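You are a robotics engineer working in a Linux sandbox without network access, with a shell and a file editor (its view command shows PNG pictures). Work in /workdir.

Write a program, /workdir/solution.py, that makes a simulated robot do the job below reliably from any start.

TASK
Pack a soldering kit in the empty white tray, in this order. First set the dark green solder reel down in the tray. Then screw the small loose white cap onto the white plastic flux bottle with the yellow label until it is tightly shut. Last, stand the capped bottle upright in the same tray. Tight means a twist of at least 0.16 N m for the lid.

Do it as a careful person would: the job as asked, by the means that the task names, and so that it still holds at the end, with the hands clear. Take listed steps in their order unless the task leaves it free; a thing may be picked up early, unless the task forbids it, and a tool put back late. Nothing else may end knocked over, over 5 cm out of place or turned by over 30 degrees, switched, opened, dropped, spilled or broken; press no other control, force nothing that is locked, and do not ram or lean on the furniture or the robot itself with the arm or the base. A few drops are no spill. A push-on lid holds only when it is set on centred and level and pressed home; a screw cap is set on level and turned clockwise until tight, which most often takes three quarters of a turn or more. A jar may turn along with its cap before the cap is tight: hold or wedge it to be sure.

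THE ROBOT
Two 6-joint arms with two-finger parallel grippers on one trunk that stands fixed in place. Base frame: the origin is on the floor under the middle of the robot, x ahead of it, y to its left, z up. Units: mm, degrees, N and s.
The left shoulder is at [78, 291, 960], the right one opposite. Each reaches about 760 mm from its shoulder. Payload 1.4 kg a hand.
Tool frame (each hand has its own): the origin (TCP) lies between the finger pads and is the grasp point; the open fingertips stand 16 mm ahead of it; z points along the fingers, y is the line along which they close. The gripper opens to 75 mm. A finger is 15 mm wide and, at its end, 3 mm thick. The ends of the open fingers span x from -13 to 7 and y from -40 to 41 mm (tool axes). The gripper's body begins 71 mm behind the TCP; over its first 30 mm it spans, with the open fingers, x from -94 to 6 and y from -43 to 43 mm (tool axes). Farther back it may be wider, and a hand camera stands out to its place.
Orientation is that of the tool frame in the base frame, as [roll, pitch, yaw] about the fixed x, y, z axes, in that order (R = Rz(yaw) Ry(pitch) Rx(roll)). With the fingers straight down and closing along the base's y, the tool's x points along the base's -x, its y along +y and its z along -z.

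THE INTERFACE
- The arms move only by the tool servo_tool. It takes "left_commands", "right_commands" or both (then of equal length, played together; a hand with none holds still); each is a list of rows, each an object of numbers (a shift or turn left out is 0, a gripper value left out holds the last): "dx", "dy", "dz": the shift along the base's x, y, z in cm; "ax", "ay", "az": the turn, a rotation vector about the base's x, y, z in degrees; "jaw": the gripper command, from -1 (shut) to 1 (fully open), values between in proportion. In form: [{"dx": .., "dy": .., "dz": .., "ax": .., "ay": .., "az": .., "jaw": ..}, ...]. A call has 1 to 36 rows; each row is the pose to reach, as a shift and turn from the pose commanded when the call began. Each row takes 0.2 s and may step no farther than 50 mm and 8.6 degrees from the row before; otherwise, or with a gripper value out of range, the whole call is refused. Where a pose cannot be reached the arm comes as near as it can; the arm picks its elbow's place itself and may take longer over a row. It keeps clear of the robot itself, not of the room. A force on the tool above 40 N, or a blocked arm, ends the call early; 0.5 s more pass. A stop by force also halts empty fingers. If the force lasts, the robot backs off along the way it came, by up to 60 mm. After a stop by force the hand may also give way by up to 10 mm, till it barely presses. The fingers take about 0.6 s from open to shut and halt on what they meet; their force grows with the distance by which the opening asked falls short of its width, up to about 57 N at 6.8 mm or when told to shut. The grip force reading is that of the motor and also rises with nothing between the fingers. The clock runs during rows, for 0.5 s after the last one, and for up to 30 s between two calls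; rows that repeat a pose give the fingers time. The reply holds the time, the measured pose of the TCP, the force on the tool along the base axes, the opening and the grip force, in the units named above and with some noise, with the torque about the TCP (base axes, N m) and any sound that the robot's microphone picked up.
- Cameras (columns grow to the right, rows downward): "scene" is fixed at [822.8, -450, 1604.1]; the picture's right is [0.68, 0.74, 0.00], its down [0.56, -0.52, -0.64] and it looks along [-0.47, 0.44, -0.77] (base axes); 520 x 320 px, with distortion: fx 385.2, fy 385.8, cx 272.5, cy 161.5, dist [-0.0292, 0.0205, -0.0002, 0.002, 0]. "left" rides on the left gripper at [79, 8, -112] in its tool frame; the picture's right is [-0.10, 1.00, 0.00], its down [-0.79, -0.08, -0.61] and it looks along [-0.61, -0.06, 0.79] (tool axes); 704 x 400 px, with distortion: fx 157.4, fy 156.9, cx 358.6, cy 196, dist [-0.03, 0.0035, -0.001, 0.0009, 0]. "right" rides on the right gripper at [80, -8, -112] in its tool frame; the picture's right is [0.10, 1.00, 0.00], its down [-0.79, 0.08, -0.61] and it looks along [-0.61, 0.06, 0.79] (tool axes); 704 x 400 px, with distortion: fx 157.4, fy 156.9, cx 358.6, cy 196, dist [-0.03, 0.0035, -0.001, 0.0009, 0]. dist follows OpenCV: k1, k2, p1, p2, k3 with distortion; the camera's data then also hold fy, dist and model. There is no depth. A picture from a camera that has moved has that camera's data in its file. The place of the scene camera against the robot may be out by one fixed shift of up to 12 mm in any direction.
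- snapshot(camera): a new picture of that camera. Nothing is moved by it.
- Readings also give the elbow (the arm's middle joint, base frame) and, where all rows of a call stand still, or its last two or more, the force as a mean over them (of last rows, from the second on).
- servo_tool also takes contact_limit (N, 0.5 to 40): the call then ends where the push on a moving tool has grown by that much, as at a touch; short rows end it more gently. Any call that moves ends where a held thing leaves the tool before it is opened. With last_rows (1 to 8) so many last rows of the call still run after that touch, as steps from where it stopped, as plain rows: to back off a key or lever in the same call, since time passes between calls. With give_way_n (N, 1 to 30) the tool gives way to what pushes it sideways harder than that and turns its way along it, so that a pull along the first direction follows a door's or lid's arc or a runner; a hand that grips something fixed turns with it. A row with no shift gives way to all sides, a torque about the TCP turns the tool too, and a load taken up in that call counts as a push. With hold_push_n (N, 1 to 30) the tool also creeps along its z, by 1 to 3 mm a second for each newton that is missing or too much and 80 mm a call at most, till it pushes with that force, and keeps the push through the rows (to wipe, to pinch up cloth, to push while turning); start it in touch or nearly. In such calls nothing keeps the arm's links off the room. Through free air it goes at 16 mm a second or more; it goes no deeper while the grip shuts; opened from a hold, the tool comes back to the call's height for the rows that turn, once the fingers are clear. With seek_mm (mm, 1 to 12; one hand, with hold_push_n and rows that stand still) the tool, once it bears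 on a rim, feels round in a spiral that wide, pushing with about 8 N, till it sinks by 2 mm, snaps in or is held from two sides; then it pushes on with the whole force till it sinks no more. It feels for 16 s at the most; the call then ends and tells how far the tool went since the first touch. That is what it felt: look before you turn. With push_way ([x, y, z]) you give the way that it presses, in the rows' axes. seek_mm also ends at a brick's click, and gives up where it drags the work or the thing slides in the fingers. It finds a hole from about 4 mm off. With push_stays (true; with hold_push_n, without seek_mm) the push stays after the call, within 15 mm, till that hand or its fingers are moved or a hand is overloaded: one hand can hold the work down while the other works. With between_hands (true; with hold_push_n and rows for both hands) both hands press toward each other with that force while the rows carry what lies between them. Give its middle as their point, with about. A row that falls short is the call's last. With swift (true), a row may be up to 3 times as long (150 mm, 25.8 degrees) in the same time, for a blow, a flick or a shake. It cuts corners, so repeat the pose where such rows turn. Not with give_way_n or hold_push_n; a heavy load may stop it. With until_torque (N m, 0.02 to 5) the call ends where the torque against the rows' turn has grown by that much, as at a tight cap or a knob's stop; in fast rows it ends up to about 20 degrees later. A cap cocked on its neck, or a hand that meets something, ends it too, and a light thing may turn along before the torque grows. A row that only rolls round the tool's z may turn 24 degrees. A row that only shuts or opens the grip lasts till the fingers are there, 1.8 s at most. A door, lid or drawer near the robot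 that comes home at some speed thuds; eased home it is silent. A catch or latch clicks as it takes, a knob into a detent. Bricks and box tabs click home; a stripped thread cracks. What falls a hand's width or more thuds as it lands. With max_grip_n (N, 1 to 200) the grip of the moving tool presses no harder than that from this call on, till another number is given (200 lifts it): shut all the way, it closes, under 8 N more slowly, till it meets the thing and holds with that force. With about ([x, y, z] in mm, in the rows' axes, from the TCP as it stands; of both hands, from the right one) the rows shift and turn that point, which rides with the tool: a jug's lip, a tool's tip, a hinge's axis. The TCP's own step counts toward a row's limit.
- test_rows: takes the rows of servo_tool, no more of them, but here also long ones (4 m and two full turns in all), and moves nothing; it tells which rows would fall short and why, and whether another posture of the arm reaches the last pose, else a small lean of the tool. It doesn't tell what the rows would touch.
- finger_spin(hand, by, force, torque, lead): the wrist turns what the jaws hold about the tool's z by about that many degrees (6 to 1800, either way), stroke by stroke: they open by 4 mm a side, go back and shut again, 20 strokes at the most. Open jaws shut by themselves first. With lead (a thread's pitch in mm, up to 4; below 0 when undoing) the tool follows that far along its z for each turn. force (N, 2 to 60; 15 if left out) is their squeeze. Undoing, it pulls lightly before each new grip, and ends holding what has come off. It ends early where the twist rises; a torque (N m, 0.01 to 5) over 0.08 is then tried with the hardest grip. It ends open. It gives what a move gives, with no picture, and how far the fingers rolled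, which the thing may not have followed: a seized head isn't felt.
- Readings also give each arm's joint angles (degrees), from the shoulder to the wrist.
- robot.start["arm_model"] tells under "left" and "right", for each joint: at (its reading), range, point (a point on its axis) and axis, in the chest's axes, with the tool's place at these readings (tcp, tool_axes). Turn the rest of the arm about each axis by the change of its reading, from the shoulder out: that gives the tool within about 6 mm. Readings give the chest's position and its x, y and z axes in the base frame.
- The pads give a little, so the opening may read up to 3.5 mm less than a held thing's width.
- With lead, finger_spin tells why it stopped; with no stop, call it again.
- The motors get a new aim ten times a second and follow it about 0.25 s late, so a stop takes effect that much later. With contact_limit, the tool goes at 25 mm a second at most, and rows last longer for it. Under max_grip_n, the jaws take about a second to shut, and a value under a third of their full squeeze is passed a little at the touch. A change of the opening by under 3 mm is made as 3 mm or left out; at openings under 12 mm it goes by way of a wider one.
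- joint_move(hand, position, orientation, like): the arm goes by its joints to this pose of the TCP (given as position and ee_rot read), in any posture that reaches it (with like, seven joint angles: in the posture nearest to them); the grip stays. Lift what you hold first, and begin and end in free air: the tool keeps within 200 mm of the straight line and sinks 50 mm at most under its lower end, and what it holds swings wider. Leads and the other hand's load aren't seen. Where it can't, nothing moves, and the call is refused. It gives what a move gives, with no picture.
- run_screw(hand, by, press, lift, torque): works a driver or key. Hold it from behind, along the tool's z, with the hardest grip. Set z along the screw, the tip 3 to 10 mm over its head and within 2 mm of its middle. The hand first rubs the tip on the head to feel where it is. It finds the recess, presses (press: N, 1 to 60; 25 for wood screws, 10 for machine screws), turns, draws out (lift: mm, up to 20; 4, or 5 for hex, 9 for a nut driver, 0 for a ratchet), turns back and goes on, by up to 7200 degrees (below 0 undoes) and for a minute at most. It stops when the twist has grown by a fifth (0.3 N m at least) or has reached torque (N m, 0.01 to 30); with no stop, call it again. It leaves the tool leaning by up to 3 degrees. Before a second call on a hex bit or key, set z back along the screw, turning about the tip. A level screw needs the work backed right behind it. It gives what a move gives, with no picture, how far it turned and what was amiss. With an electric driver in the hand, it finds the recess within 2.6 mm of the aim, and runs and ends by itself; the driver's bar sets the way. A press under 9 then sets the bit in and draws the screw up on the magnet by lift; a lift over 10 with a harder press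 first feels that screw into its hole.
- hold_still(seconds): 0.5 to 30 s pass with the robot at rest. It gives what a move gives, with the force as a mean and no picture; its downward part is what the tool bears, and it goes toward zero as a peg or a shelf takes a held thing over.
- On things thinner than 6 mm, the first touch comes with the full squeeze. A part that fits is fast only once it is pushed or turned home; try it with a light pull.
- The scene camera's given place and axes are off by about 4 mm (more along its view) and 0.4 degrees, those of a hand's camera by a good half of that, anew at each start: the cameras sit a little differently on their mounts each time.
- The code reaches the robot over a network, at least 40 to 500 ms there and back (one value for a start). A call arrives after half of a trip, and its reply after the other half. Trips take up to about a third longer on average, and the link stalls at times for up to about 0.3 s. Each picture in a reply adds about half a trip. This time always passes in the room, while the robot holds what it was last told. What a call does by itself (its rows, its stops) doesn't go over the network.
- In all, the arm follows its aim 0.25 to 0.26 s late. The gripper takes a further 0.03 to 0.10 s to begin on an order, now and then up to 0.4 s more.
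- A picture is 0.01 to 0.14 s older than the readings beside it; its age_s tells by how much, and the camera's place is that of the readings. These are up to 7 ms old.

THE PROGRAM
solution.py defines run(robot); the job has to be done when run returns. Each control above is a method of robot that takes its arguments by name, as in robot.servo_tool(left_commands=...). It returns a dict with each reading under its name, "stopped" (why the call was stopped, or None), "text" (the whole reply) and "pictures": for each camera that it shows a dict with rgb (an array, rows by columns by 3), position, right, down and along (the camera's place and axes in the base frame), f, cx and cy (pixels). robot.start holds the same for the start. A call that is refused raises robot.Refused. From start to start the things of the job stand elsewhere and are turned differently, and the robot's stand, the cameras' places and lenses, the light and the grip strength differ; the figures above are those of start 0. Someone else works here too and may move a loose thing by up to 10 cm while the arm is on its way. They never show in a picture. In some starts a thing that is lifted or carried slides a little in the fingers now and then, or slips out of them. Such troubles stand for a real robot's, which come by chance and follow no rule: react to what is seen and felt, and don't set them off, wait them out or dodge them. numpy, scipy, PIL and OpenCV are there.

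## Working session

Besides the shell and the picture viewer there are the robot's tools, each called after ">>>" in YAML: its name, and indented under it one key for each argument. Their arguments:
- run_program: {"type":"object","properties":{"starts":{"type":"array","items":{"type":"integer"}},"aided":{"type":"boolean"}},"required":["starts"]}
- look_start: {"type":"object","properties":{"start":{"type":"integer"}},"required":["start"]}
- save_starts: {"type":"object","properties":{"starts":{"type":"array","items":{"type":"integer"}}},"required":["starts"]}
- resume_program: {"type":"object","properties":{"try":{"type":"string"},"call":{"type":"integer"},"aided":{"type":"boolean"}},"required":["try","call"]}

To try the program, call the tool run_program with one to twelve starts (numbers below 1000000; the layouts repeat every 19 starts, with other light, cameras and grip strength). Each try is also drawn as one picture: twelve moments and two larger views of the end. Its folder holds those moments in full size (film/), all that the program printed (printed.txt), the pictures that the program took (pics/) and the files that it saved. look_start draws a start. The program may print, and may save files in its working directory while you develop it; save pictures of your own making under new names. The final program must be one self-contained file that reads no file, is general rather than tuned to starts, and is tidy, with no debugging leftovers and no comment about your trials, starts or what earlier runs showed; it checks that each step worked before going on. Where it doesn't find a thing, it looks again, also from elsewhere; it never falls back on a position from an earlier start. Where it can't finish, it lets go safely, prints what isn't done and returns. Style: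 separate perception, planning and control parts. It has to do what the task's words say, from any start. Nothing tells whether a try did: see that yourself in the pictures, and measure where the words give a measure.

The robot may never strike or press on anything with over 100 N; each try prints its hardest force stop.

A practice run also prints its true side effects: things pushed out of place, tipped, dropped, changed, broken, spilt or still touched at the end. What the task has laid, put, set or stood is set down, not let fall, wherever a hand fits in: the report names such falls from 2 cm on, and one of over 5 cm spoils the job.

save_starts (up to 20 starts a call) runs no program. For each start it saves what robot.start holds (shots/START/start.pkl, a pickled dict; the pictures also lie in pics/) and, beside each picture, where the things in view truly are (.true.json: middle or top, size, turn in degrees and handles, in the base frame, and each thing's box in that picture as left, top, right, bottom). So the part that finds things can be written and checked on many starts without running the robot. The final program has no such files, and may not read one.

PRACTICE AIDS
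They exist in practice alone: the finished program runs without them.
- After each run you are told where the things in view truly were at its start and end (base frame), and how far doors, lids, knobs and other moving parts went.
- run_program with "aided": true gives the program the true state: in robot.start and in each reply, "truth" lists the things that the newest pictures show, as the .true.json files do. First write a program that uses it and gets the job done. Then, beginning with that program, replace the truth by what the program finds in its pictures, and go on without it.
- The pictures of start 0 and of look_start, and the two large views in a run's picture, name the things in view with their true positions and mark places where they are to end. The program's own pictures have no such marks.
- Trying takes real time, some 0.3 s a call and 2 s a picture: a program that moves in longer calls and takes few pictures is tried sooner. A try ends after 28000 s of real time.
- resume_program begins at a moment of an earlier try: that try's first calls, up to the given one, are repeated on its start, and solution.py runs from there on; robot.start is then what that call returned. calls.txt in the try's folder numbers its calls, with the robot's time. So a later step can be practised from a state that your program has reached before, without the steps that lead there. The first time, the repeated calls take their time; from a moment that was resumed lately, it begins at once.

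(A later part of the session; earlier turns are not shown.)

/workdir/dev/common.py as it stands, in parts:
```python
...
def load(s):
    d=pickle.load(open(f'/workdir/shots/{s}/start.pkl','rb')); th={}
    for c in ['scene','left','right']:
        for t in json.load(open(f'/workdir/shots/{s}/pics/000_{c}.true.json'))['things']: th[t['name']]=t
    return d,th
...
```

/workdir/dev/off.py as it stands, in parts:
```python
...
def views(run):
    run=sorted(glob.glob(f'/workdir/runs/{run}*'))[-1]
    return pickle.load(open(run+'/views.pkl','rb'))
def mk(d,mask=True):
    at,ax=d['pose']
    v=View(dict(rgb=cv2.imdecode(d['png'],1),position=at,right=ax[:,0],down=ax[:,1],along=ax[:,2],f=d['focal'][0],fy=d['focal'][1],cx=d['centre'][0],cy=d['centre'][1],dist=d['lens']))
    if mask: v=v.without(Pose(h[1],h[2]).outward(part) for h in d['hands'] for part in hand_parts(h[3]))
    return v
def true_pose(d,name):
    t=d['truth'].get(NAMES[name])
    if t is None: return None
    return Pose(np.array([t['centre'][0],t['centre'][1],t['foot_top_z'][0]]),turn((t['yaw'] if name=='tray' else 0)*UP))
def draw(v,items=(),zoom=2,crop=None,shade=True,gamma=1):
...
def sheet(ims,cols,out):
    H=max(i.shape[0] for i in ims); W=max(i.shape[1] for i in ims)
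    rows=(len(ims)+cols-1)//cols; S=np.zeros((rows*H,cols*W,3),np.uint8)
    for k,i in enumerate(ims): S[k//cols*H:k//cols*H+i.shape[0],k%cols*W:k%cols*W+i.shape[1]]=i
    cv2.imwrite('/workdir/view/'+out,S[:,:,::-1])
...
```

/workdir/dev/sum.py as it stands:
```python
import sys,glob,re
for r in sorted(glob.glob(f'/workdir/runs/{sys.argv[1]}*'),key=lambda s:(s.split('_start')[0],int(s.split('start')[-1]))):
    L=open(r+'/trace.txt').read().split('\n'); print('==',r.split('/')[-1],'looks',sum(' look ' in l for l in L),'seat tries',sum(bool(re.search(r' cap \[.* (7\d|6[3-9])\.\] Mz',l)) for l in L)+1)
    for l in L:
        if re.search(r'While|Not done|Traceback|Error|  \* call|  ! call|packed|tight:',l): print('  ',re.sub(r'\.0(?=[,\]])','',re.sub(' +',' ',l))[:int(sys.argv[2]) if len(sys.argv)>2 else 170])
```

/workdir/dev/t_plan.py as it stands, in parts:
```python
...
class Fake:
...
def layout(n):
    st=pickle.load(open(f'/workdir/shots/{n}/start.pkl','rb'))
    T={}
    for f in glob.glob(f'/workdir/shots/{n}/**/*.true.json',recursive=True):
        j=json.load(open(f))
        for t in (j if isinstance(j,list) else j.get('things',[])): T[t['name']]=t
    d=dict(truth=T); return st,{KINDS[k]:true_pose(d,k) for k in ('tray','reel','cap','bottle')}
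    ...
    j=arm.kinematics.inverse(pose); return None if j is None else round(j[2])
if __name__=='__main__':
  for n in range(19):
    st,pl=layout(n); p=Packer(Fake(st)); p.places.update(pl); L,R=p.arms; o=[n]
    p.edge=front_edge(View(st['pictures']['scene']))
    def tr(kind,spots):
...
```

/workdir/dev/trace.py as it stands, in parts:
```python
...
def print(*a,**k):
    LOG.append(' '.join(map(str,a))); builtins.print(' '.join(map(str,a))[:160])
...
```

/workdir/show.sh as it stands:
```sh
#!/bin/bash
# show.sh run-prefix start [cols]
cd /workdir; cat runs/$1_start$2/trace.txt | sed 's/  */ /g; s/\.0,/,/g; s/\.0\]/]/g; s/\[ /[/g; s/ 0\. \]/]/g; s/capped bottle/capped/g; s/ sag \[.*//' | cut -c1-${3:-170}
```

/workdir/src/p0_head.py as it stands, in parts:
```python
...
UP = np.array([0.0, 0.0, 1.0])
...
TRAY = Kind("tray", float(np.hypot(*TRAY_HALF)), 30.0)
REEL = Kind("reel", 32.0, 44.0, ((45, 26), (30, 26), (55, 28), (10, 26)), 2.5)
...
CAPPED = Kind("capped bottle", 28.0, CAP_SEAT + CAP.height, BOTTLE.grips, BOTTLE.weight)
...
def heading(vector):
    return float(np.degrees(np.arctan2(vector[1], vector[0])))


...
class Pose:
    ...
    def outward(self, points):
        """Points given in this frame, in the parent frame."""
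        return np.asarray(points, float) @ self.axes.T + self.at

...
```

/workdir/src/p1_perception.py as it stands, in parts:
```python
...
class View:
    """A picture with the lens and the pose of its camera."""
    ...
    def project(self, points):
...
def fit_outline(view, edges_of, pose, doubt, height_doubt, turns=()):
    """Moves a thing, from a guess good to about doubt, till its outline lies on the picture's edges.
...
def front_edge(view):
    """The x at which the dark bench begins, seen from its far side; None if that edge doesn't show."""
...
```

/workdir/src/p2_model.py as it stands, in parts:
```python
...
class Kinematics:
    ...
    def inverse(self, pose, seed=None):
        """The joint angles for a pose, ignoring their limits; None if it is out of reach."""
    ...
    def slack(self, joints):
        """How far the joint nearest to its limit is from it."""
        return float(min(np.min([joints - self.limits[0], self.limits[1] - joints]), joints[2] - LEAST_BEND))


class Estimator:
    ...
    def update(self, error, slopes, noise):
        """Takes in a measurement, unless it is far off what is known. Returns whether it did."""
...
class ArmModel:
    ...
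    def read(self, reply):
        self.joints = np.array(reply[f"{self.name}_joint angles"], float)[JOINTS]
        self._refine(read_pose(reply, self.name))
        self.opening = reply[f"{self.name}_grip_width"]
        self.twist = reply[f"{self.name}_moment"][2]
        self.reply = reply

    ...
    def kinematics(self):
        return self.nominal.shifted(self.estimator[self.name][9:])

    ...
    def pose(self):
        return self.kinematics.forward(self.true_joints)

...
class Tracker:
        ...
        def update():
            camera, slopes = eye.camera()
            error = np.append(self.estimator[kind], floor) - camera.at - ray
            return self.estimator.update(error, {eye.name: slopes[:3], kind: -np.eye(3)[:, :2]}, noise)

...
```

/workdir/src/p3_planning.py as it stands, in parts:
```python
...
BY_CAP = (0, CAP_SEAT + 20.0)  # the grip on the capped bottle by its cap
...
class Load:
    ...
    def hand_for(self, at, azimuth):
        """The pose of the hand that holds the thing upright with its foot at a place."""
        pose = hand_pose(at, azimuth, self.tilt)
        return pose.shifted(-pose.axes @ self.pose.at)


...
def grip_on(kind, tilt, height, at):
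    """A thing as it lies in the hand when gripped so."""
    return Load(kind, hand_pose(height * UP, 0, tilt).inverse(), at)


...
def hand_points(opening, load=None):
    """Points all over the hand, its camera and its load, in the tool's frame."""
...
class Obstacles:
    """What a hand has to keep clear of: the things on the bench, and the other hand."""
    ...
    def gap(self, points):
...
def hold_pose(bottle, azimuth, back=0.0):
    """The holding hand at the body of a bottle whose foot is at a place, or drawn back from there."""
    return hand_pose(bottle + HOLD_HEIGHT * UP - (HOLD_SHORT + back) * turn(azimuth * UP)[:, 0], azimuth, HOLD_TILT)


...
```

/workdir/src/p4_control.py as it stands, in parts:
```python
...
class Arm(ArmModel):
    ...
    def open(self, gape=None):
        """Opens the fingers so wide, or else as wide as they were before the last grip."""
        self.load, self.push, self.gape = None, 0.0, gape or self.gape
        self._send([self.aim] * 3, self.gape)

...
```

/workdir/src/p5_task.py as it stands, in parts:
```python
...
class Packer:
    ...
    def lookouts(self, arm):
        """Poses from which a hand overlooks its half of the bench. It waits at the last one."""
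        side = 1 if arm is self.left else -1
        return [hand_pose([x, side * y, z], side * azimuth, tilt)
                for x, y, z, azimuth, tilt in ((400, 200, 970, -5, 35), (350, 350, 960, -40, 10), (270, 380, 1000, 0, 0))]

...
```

```bash
cd /workdir; python3 dev/sum.py 025 150; ./show.sh 025 7 150 | head -150
```

```text
== 025_start0 looks 38 seat tries 5
    91.3 * call 64 flux bottle [427, 118, 815] tilt 4 yaw -31.0
    98.6 * call 67 flux bottle [421, 120, 814] tilt 0 yaw -31.0
   The cap is tight: both hands felt at least 0.54 N m.
   The kit is packed.
== 025_start2 looks 45 seat tries 7
    56.6 ! call 28 ['stopped in row 3 (right hand): the held thing left the tool; the commanded pose is now the measured one']
   While trying to set the reel down in the tray: the right arm was stopped: stopped in row 3 (right hand): the held thing left the tool; the commanded p
    195.8 * call 98 flux bottle [491, 195, 814] tilt 1 yaw 154.0
   The cap is tight: both hands felt at least 0.48 N m.
   The kit is packed.
== 025_start5 looks 38 seat tries 5
    118.5 * call 69 lid [424, 71, 875] tilt 0 yaw 163.0
   The cap is tight: both hands felt at least 0.46 N m.
    214.6 * call 118 lid [429, 75, 874] tilt 0 yaw -7.0
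   The kit is packed.
== 025_start6 looks 38 seat tries 5
    103.0 * call 65 flux bottle [488, 184, 814] tilt 1 yaw -116.0
   The cap is tight: both hands felt at least 0.34 N m.
    217.0 * call 130 flux bottle [532, -88, 818] tilt 0 yaw -146.0
    217.0 * call 130 lid [532, -88, 877] tilt 0 yaw 4.0
   The kit is packed.
== 025_start7 looks 77 seat tries 5
   While trying to set the reel down in the tray: the reel has slid in the fingers.
   While trying to set the reel down in the tray: the reel is no longer where it was.
    149.1 * call 90 solder reel [394, -109, 776] tilt 0 yaw -119.0
    285.7 * call 158 lid [459, 138, 874] tilt 0 yaw 26.0
    297.7 * call 163 flux bottle [460, 138, 814] tilt 0 yaw -82.0
   While trying to screw the cap tightly onto the bottle: no clear way for the right hand.
    366.1 * call 194 flux bottle [464, 133, 814] tilt 1 yaw 171.0
    366.1 * call 194 lid [465, 133, 874] tilt 1 yaw -95.0
   While trying to screw the cap tightly onto the bottle: no clear way for the right hand.
   While trying to screw the cap tightly onto the bottle: no clear way for the right hand.
    492.1 * call 251 lid [466, 117, 874] tilt 0 yaw 26.0
    504.6 * call 256 flux bottle [467, 116, 814] tilt 1 yaw -69.0
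   While trying to screw the cap tightly onto the bottle: no clear way for the right hand.
    588.1 * call 301 lid [463, 115, 874] tilt 2 yaw 25.0
    599.0 * call 305 lid [466, 109, 874] tilt 0 yaw -95.0
    610.0 * call 309 flux bottle [468, 108, 814] tilt 1 yaw 170.0
    610.0 * call 309 lid [470, 108, 874] tilt 2 yaw -95.0
   While trying to screw the cap tightly onto the bottle: no clear way for the right hand.
   Not done: screw the cap tightly onto the bottle; stand the capped bottle in the tray; check the packed kit.
== 025_start8 looks 39 seat tries 4
    27.6 * call 14 solder reel [486, -485, 772] tilt 0 yaw -52.0
    119.7 * call 70 lid [428, 41, 875] tilt 0 yaw -143.0
    128.2 * call 74 flux bottle [429, 39, 814] tilt 1 yaw -118.0
    148.6 * call 83 lid [433, 42, 874] tilt 1 yaw 97.0
   The cap is tight: both hands felt at least 0.54 N m.
    216.6 * call 119 lid [432, 47, 874] tilt 0 yaw 54.0
   The kit is packed.
 0.0 glance [None]
 0.0 look 0 scene bottle[3.8 -7.6] reel[1.3 -5.8] cap[4.2 -8.4] tray[5.2 -7.6] 
 0.0 look 1 left bottle[-0.6 -3.3] cap[0.6 -3.8] tray[0.9 -0.6] 
 0.0 look 2 right bottle[0.4 -0.6] reel[3. -1.1] cap[0.8 -1.] tray[1.1 -0.3] 
 0.0 survey [None]
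 0.0 travel left [400. 200. 970.] [None]
 4.4 look 3 left bottle[3.5 -0.8] reel[6.6 -0.4] cap[5.2 -1.1] tray[2.1 -0.2] 
 4.4 travel left [350. 350. 960.] [2]
 8.5 look 4 left bottle[0.5 0.2] cap[0.6 0.4] tray[2.2 0.2] 
 8.5 travel left [270. 380. 1000.] [4]
 11.7 look 5 left reel[1.3 1.5] cap[-0.4 0.1] tray[1.8 0.1] 
 11.7 travel right [400. -200. 970.] [6]
 15.5 look 6 right bottle[3.9 -2.7] cap[4.5 -2.8] tray[2. 0.7] 
 15.5 travel right [350. -350. 960.] [8]
 19.9 look 7 right reel[2.9 -1.8] tray[1.8 0.2] 
 19.9 travel right [270. -380. 1000.] [10]
 23.0 look 8 right bottle[0.1 -1.1] cap[-0.2 -1.5] tray[1.8 -0.1] 
 23.0 pack reel [12]
 23.0 transfer reel [12]
 23.0 take reel [12]
 25.3 travel right [361.8 -296.8 824. ] [13]
 30.5 look 9 right bottle[0.1 -2.4] reel[2.9 -1.] cap[1.4 -1.2] tray[1.7 0.] 
 34.1 look 10 right bottle[0.6 -3.5] reel[3.1 -1.] cap[2.1 -1.5] tray[1.7 0.2] 
 40.7 look 11 right bottle[1.7 -3.2] reel[4.5 -1.] tray[1.5 0.2] 
 46.0 close_on reel [26]
 47.8 width 61.3
 47.8 leave right [27]
 49.3 # call 28 in hand [3.8 0.2 -1.1] tilt 1 believed [-0.4 -0. 2.6] z 750.0 w 61.3
 50.8 # call 29 in hand [10. -0.4 4.9] tilt 2 believed [-0.4 -0. 2.6] z 755.0 w 63.0
 50.8 look 12 right bottle[1.1 -4.6] tray[1.5 0.4] | load [15.1 0. 18.3] tilt 44.6
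 53.3 # call 31 in hand [17.7 -0.3 10.1] tilt 0 believed [-0.4 -0. 2.6] z 781.0 w 62.4
 53.3 look 13 right reel[2.1 -1.3 1.3] bottle[1.5 -4.8] cap[3.4 -2.4] tray[1.5 0.5] | load [30.9 -1.8 25.6] tilt 42.8
While trying to set the reel down in the tray: the reel has slid in the fingers.
 53.3 recover [32]
 56.7 put_back right [34]
 56.7 set_down right [360.1 -298.3 750. ] 0.45076970475624245 [34]
 70.4 look 14 scene bottle[1.3 -3.] reel[-1.3 -0.5] cap[2.3 -1.9] tray[1.5 0.4] 
 70.4 travel right [270. -380. 1000.] [42]
 74.7 look 15 scene bottle[1.4 -2.9] reel[-1.4 -0.1] cap[2.3 -1.8] tray[1.5 0.4] 
 74.7 pack reel [44]
 74.7 transfer reel [44]
 74.7 take reel [44]
 77.0 travel right [362.6 -297.1 824. ] [45]
 82.1 look 16 right bottle[-0.4 -3.8] reel[2.8 0.4] cap[1. -1.5] tray[1.5 0.5] 
 87.3 look 17 right bottle[-0.1 -4.] reel[3.3 0.4] cap[1.4 -1.7] tray[1.5 0.6] 
 90.9 look 18 right bottle[1.1 -5.3] tray[1.5 0.7] 
While trying to set the reel down in the tray: the reel is no longer where it was.
 90.9 recover [54]
 97.8 look 19 scene bottle[1.2 -3.6] reel[-1. -0.7] cap[2.2 -2.] tray[1.5 0.7] 
 97.8 travel right [270. -380. 1000.] [59]
 102.7 look 20 scene bottle[1.2 -3.5] reel[0.1 -0.7] cap[2.2 -2.] tray[1.6 0.6] 
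 102.7 pack reel [61]
 102.7 transfer reel [61]
 102.7 take reel [61]
 104.8 travel right [364.1 -297.7 824. ] [62]
 110.0 look 21 right bottle[0.2 -4.7] reel[3.6 0.3] cap[2.1 -2.] tray[1.6 0.7] 
 116.5 look 22 right bottle[1.8 -5.4] reel[3.6 -0.4] cap[3.5 -2.6] tray[1.6 0.8] 
 120.3 look 23 right bottle[2. -5.4] reel[3.1 -0.5] tray[1.6 0.8] 
 125.5 close_on reel [75]
 127.2 width 61.3
 127.2 leave right [76]
 128.7 # call 77 in hand [2.7 -1.7 1.1] tilt 0 believed [0. 0. 2.8] z 751.0 w 61.3
 130.2 look 24 right reel[5.6 -0.1 -1. ] bottle[1.2 -5.7] tray[1.6 0.9] | load [16. -1.5 20. ] tilt 44.8
 132.6 # call 80 in hand [3.8 -0.1 -2. ] tilt 3 believed [0.5 -1.4 4.4] z 801.0 w 61.0
 132.6 look 25 right reel[8.8 -0.5 -0.6] bottle[1.1 -5.6] cap[3.3 -2.6] tray[1.6 1.] | load [15.4 -1.1 21.1] tilt 44.8
 136.9 look 26 right reel[3.2 9.1 -1.7] bottle[-0.5 -3.7] tray[1.9 2.] | load [15.7 -0.7 22.8] tilt 44.8
 140.7 look 27 right reel[2.9 5.9 -0.5] tray[1.8 2.] | load [16.1 0.3 20.3] tilt 44.8
 140.7 set_down right [395.6 -101. 754. ] 70.64526945841502 [86]
 149.1 * call 90 solder reel [394, -109, 776] tilt 0 yaw -119.0
 151.0 look 28 right bottle[0.7 -3.7] reel[1.8 3.8] cap[1.3 -1.5] tray[2. 2. 0.] 
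 151.0 cap_bottle [92]
 151.0 make_capping_room bottle [92]
 151.0 transfer bottle [92]
 151.0 take bottle [92]
 151.0 travel right [270. -380. 1000.] [92]
 157.4 travel left [488.7 180.3 908. ] [94]
 163.0 look 29 left bottle[2.3 -2.9] reel[1.9 -1.7] 
 167.2 look 30 left bottle[2. -1.9] reel[2.6 -1.2] 
 172.2 look 31 left bottle[1.7 -1.] reel[2.2 -1.] cap[2.2 -1.2] tray[1.7 1.4] 
 174.3 close_on bottle [103]
 176.0 width 53.8
 176.0 leave left [104]
 177.5 # call 105 in hand [-0.1 0.4 -1.6] tilt 0 believed [-2.1 -0.4 -0. ] z 751.0 w 53.8
 179.0 look 32 left bottle[2. -1.7 0.3] reel[1.9 -1.7] tray[1.6 1.1] | load [49.9 0.4 36.9] tilt 54.9
 181.7 look 33 left bottle[0.8 -1.4 0.9] reel[1.2 -2.1] cap[2.6 -1.7] tray[1.4 0.7] | load [50. 0.5 37. ] tilt 54.9
 183.9 look 34 left bottle[1.3 -0.8 0.5] reel[1.2 -2.2] tray[1.3 0.4] | load [50.3 0.4 36.6] tilt 54.9
 183.9 set_down left [456. 140. 750.] -22.00810871132534 [111]
 193.7 look 35 left bottle[0.9 -0.9] reel[2.4 -2.2] 
 193.7 take_cap [117]
 193.7 take cap [117]
 197.1 travel left [418. 219.4 796. ] [118]
 202.6 look 36 left bottle[-0.1 1.] cap[-0.2 0.6] 
 205.3 look 37 left bottle[-0.3 0.7] cap[0.3 0.3] 
 207.8 look 38 left bottle[-0.3 0.1] cap[0.5 -0.2] 
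 212.2 close_on cap [126]
 214.3 width 26.6
 214.3 bring_cap [127]
 214.3 look 39 left cap[-0.3 -0.5 0.3] bottle[-0.3 -0.1] | load [1.5 -0. 16. ] tilt -0.1
 216.8 # call 129 in hand [1.5 -0.5 9.6] tilt 0 believed [1.5 -0. 8. ] z 750.0 w 26.6
 218.5 look 40 left cap[-0.1 -1.4 1.5] bottle[-0.4 -0.7] | load [1.5 0. 16. ] tilt -0.1
 218.5 travel left [456.3 140.6 914. ] [131]
 224.6 look 41 left cap[0.5 -1. 1.6] bottle[0.5 -1.9] tray[0.2 0.4] | load [1.5 -0.1 16. ] tilt -0.1
 226.8 seat_cap 62.88714578275278 [134]
 226.8 look 42 left cap[0.9 -1.6 1.5] bottle[0.7 -2.] tray[0.4 0.4] | load [1.5 0. 16. ] tilt -0.1
 232.4 cap [-0.7 -0.6 4.7] az 63 rel 340.0 [2. -1. 72.] Mz 0.02 0.03
 232.4 look 43 left cap[0.3 -0.7 0.7] bottle[1.3 -1.] tray[0.3 0.5] | load [1.3 0.1 16. ] tilt -0.1
 235.2 cap [-1.5 -0.5 7.8] az 63 rel 341.0 [1. -1. 72.] Mz -0.02 0.02
 240.7 cap [-0.5 -0.2 3.7] az 63 rel 341.0 [1. 1. 72.] Mz -0.02 0.02
 240.7 look 44 left cap[0.3 -1. 0.2] bottle[0.3 -0.4] tray[0.4 0.6] | load [1.2 -0. 16.5] tilt -0.1
 243.5 cap [-0.7 0. 7.5] az 63 rel 340.0 [1. 0. 72.] Mz -0.03 0.03
 248.9 cap [-1.2 0. -4.4] az 63 rel 341.0 [0. 0. 62.] Mz -0.02 0.03
 248.9 look 45 left cap[0.3 -1.3 0.6] bottle[0.3 -0.9] tray[0.3 0.6] | load [1.6 0.1 16.2] tilt -0.1
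 251.8 cap [-0.4 0.1 6.7] az 63 rel 341.0 [1. -1. 62.] Mz 0.01 -0.01
 251.8 screw [144]
 253.2 # call 145 in hand [3.5 -0.7 69.7] tilt 0 believed [1.5 0.1 66.7] z 750.0 w 26.6
 253.2 cap [-0.1 2.6 0.5] az 63 rel 341.0 [0. 0. 62.] Mz 0.01 0.01
 259.1 # call 146 in hand [1.1 0.4 69.3] tilt 0 believed [1.5 0.1 66.7] z 750.0 w 26.6
 259.1 cap [-0.6 1.3 0.1] az -57 rel 223.0 [0. 0. 61.] Mz 0.1 0.03
 260.8 release_cap [147]
 262.2 grip_cap 62.88400066838906 [148]
 267.3 look 46 left capped[0.7 0.] tray[0.3 0.7] 
 272.3 close_on cap [153]
 274.6 width 26.6
 274.6 screw [154]
 276.1 # call 155 in hand [3.5 -0.8 71.3] tilt 1 believed [1.4 0.1 71.2] z 750.0 w 26.6
 276.1 cap [-0.4 1.7 -2.4] az 63 rel 223.0 [1. 0. 61.] Mz 0.05 0.0
 282.0 # call 156 in hand [1.1 1.9 71.1] tilt 0 believed [1.4 0.1 71.2] z 750.0 w 26.6
 282.0 cap [-1.4 0.7 -2.6] az -57 rel 108.0 [0. 0. 60.] Mz 0.05 0.01
 283.6 # call 157 in hand [0.3 0.6 73.2] tilt 1 believed [1.4 0.1 71.2] z 750.0 w 26.6
 283.6 release_cap [157]
 285.7 * call 158 lid [459, 138, 874] tilt 0 yaw 26.0
 285.7 tighten [158]
 285.7 grip_cap 89.84492067489614 [158]
 291.7 look 47 left capped[1. -0.7] 
 295.6 close_on cap [162]
 297.7 * call 163 flux bottle [460, 138, 814] tilt 0 yaw -82.0
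 297.7 width 26.6
 297.7 raise_by_cap 59.84492067489615 [163]
 299.1 travel right [430.4 86.3 837. ] [164]
 299.1 withdraw_holding_hand [164]
While trying to screw the cap tightly onto the bottle: no clear way for the right hand.
 299.1 recover [164]
 299.1 put_back left [164]
 299.1 set_down left [459.1 137.3 750. ] 89.78388404047885 [164]
 308.3 # call 165 in hand [-1.9 -0.4 73.1] tilt 0 believed [-0.8 0.1 70.7] z 750.0 w 26.6
 310.0 cap [-0. 0.3 -1.1] az 90 rel 108.0 [0. 0. 60.] Mz 0.04 0.01
 319.5 look 48 scene capped[0.1 -0.3] reel[0.9 -1.1] tray[0.3 0.7] 
 319.5 travel left [270. 380. 1000.] [174]
 326.1 look 49 scene capped[0.4 0.2] reel[0.8 -1.1] tray[0.4 0.7] 
 326.1 cap_bottle [176]
```

```bash
cd /workdir && cat > /tmp/r.py <<'E'
exec(open('/workdir/dev/t_plan.py').read().replace("__name__=='__main__'","False"))
st,pl=layout(7); p=Packer(Fake(st)); L,R=p.arms
print(L.kinematics.base,R.kinematics.base)
p.places.update({TRAY:pl[TRAY],REEL:Pose(np.array([395,-107,754.]))})
at=np.array([459.,138,750]); az=59.84
L.load=grip_on(CAPPED,*BY_CAP,at); L.joints=L.kinematics.inverse(L.load.hand_for(at,az+30)); L.opening=26
R.joints=R.kinematics.inverse(p.lookouts(R)[-1]); R.opening=75
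pts=hand_points(75)
for back in (0,27,55,80,110,150):
  o=[]
  for up in (0,10,20,40,70):
    g=hold_pose(at+(30+up)*UP,az,back); P_=g.outward(pts)
    j=R.kinematics.inverse(g)
    o.append(f"{Obstacles(p.places).gap(P_):5.1f}/{Obstacles({},other_arm=L).gap(P_):5.1f}/{P_[:,2].min()-750:4.0f}/{-99 if j is None else R.nominal.slack(j):4.0f}")
  print(back,*o,sep=' | ')
print(R.kinematics.inverse(hold_pose(at+30*UP,az,55)),R.joints)
E
python3 /tmp/r.py; python3 - <<'E'
exec(open('/workdir/dev/t_plan.py').read().replace("__name__=='__main__'","False"))
for n in range(19):
    st,pl=layout(n); print(n,*[f"{k.name}{np.int32(p.at[:2])}" for k,p in pl.items()],round(heading(pl[TRAY].axes[:,0])),front_edge(View(st['pictures']['scene'])))
E
```

```text
[ 59.9 300.1 919.2] [  59.9 -299.9  919.2]
0 |  10.9/  2.2/  12/  35 |  13.1/  0.7/  22/  36 |  14.2/ -0.4/  32/  38 |  21.7/ -2.2/  52/  41 |  51.7/ -4.5/  82/  47
27 |  30.5/  8.5/  12/  31 |  30.5/  9.9/  22/  32 |  30.5/ 14.3/  32/  34 |  30.5/  2.1/  52/  38 |  43.5/ -3.7/  82/  43
55 |  16.4/ 24.9/  12/  26 |  16.4/ 26.7/  22/  28 |  16.4/ 25.9/  32/  30 |  24.7/  6.8/  52/  34 |  36.2/ -2.5/  82/  40
80 |   3.9/ 45.0/  12/  23 |   3.9/ 41.4/  22/  25 |   6.7/ 32.2/  32/  27 |  16.1/ 15.8/  52/  31 |  33.7/  8.2/  82/  38
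110 |  -1.7/100.0/  12/  18 |  -1.5/100.0/  22/  21 |   2.5/ 51.5/  32/  23 |  15.8/ 42.4/  52/  28 |  33.7/ 37.2/  82/  35
150 |  -1.8/100.0/  12/  13 |  -1.7/100.0/  22/  15 |   1.7/100.0/  32/  18 |  21.7/100.0/  52/  24 |  33.7/100.0/  82/  30
[ 41.06  41.95 123.33 -61.57  71.72  -4.38] [-17.51  -1.15 101.22  79.94  90.   -17.51]
0 tray[512 -75] reel[ 483 -223] cap[432 270] bottle[423 121] 81 380.0
1 tray[ 503 -118] reel[ 414 -371] cap[490 172] bottle[400 160] 131 366.0
2 tray[509 -69] reel[ 503 -334] cap[468 270] bottle[491 200] -87 424.0
3 tray[549 -96] reel[ 508 -288] cap[432 270] bottle[500 151] 161 372.0
4 tray[546 -30] reel[ 535 -391] cap[540 239] bottle[474 150] -13 412.0
5 tray[ 462 -157] reel[ 534 -414] cap[418 170] bottle[423  74] 0 360.0
6 tray[ 521 -128] reel[ 587 -333] cap[501 270] bottle[486 188] 8 416.0
7 tray[394 -55] reel[ 359 -295] cap[416 220] bottle[488 184] 0 316.0
8 tray[ 550 -182] reel[ 434 -451] cap[490 167] bottle[428  43] 173 368.0
9 tray[ 521 -131] reel[ 675 -319] cap[570 270] bottle[489 124] -142 416.0
10 tray[524 -86] reel[ 525 -397] cap[490 214] bottle[398 141] 169 372.0
11 tray[486 -13] reel[ 560 -228] cap[490 239] bottle[496 170] -85 372.0
12 tray[466  17] reel[ 511 -243] cap[419 270] bottle[502 196] -179 404.0
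13 tray[ 420 -118] reel[ 387 -293] cap[394 170] bottle[480 130] -58 320.0
14 tray[500 -67] reel[ 578 -311] cap[519 220] bottle[477 151] 123 356.0
15 tray[430 -38] reel[ 384 -204] cap[415 270] bottle[402 142] 86 320.0
16 tray[512 -88] reel[ 407 -318] cap[456 220] bottle[415  81] 176 368.0
17 tray[ 517 -125] reel[ 558 -274] cap[472 220] bottle[548 192] -97 428.0
18 tray[499 -60] reel[ 542 -199] cap[469 270] bottle[472 140] -90 416.0
```

```bash
cd /workdir && for s in 0 2; do ./show.sh 025 $s 130 | sed -n '/close_on cap/,/ screw/p' | awk '/ screw/{exit}1'; echo; done; cat > /tmp/pk.py <<'E'
exec(open('/workdir/dev/off.py').read())
V=views('025_start7'); ims=[]
for i in (11,18,23,12):
    d=V[i]; v=mk(d); p=true_pose(d,'reel'); s=fit_outline(v,reel_edges,p,6,2)
    print(i,s.pose.at-p.at,s.support,s.visible)
    ims.append(draw(v,[(REEL,s.pose,(255,0,0))],zoom=3,crop=(v.project(p.at+20*UP),75),gamma=0.6))
sheet(ims,2,'a.png')
E
python3 /tmp/pk.py
```

```text
 73.3 close_on cap [52]
 75.1 width 26.6
 75.1 bring_cap [53]
 75.1 look 20 left cap[1.9 0.5 0.1] bottle[2. 1.4] tray[2. 0.4] | load [0.5 -0. 16. ] tilt -0.2
 76.5 # call 55 in hand [2.9 -1.2 9.6] tilt 0 believed [0.5 -0. 8. ] z 750.0 w 26.6
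 77.9 look 21 left cap[2.1 0.4 1.1] bottle[1.9 1.2] tray[2. 0.4] | load [0.6 0. 16. ] tilt -0.2
 77.9 travel left [425.2 122.7 914. ] [57]
 82.9 # call 58 in hand [0.7 2.5 8.3] tilt 0 believed [0.6 0. 8. ] z 900.0 w 26.6
 82.9 look 22 left cap[2.1 -0.3 0.4] bottle[2.1 -0.7] reel[3.2 -1.4] tray[1.8 0.5] | load [0.6 0. 16. ] tilt -0.2
 84.4 seat_cap 59.012400929975726 [60]
 84.4 look 23 left cap[2. -0.6 0.4] bottle[1.7 -0.2] reel[3.4 -0.4] tray[2.1 0.4] | load [0.4 -0.1 16. ] tilt -0.2
 89.3 cap [1.3 -0.9 4.5] az 59 rel 5.0 [-1. 0. 72.] Mz -0.02 0.0
 89.3 look 24 left cap[2.7 0.3 0.7] bottle[2.3 0.3] reel[4. -0.1] tray[2. 0.6] | load [-0. -0.2 16. ] tilt -0.2
 91.3 * call 64 flux bottle [427, 118, 815] tilt 4 yaw -31.0
 91.3 cap [5.3 -3. 7.9] az 59 rel 5.0 [1. -1. 71.] Mz -0.03 -0.02
 96.5 cap [1.2 -1.1 4. ] az 59 rel 5.0 [-1. 0. 72.] Mz -0.01 -0.03
 96.5 look 25 left cap[2.9 0.6 0.2] bottle[1.8 0.6] reel[4. -0.1] tray[1.8 0.8] | load [-0.5 -0. 16.7] tilt -0.2
 98.6 * call 67 flux bottle [421, 120, 814] tilt 0 yaw -31.0
 98.6 cap [-1.8 0.2 -1.3] az 59 rel 5.0 [0. 0. 63.] Mz -0.01 -0.03

 151.2 close_on cap [79]
 153.6 width 26.5
 153.6 bring_cap [80]
 153.6 look 26 left cap[0.8 -0.7 -0.7] bottle[0.4 -0.4] | load [-0.8 -0. 16. ] tilt -0.1
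 156.3 # call 82 in hand [-1.6 2.2 8.3] tilt 0 believed [-0.8 0. 8. ] z 751.0 w 26.5
 159.6 look 27 left cap[0.6 -1.8 0.8] bottle[0.8 -1.5] | load [-0.7 0. 16. ] tilt -0.1
 159.6 travel left [491.6 197.9 914. ] [85]
 165.1 look 28 left cap[0.6 -3.5 0.7] bottle[0.9 -3.2] | load [-0.6 -0.2 16. ] tilt -0.1
 167.9 # call 88 in hand [-3.9 2. 9.3] tilt 0 believed [-0.6 -0.2 8. ] z 888.0 w 26.6
 167.9 seat_cap 71.75842078329458 [88]
 167.9 look 29 left cap[1.2 -2.8 1.1] bottle[0.9 -3.1] | load [-0.9 -0.1 16. ] tilt -0.1
 174.2 cap [-0.5 -1.5 3.5] az 72 rel 131.0 [0. -2. 72.] Mz -0.02 -0.06
 174.2 look 30 left cap[0.4 -2.3 -0.2] bottle[1.8 -3.] | load [-1. 0. 16.] tilt -0.1
 177.8 cap [0.3 -0.3 7.3] az 72 rel 132.0 [-1. -1. 72.] Mz 0.01 -0.03
 183.4 cap [-0.7 -2. 4.3] az 72 rel 132.0 [1. 1. 72.] Mz -0.05 -0.01
 183.4 look 31 left cap[0.8 -1.7 0.3] bottle[1. -1.3] | load [-0.6 -0.1 15.2] tilt -0.1
 186.9 # call 95 in hand [-2.5 0.5 6.8] tilt 1 believed [-0.6 -0. 7.2] z 878.0 w 26.6
 186.9 cap [-0.9 -1.3 7.4] az 72 rel 132.0 [1. 1. 72.] Mz -0.02 -0.03
 192.4 cap [0.6 -4.4 4.2] az 72 rel 132.0 [1. -1. 71.] Mz -0.04 -0.03
 192.4 look 32 left cap[0.3 -1.4 1.5] bottle[1.3 -0.3 1. ] | load [-0.5 0.1 14.9] tilt -0.1
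 195.8 * call 98 flux bottle [491, 195, 814] tilt 1 yaw 154.0
 195.8 cap [-2.5 -0.7 -1.1] az 72 rel 132.0 [0. 1. 63.] Mz -0.06 0.02

11 [ 4.46 -0.94  2.73] 0.5879396984924623 0.9660194174757282
18 [ 1.98 -0.69  3.12] 0.551219512195122 0.9534883720930233
23 [ 1.65 -0.42  3.33] 0.5242718446601942 0.9537037037037037
12 [ 4.12 -1.33 -1.5 ] 0.5957446808510638 0.8744186046511628
```

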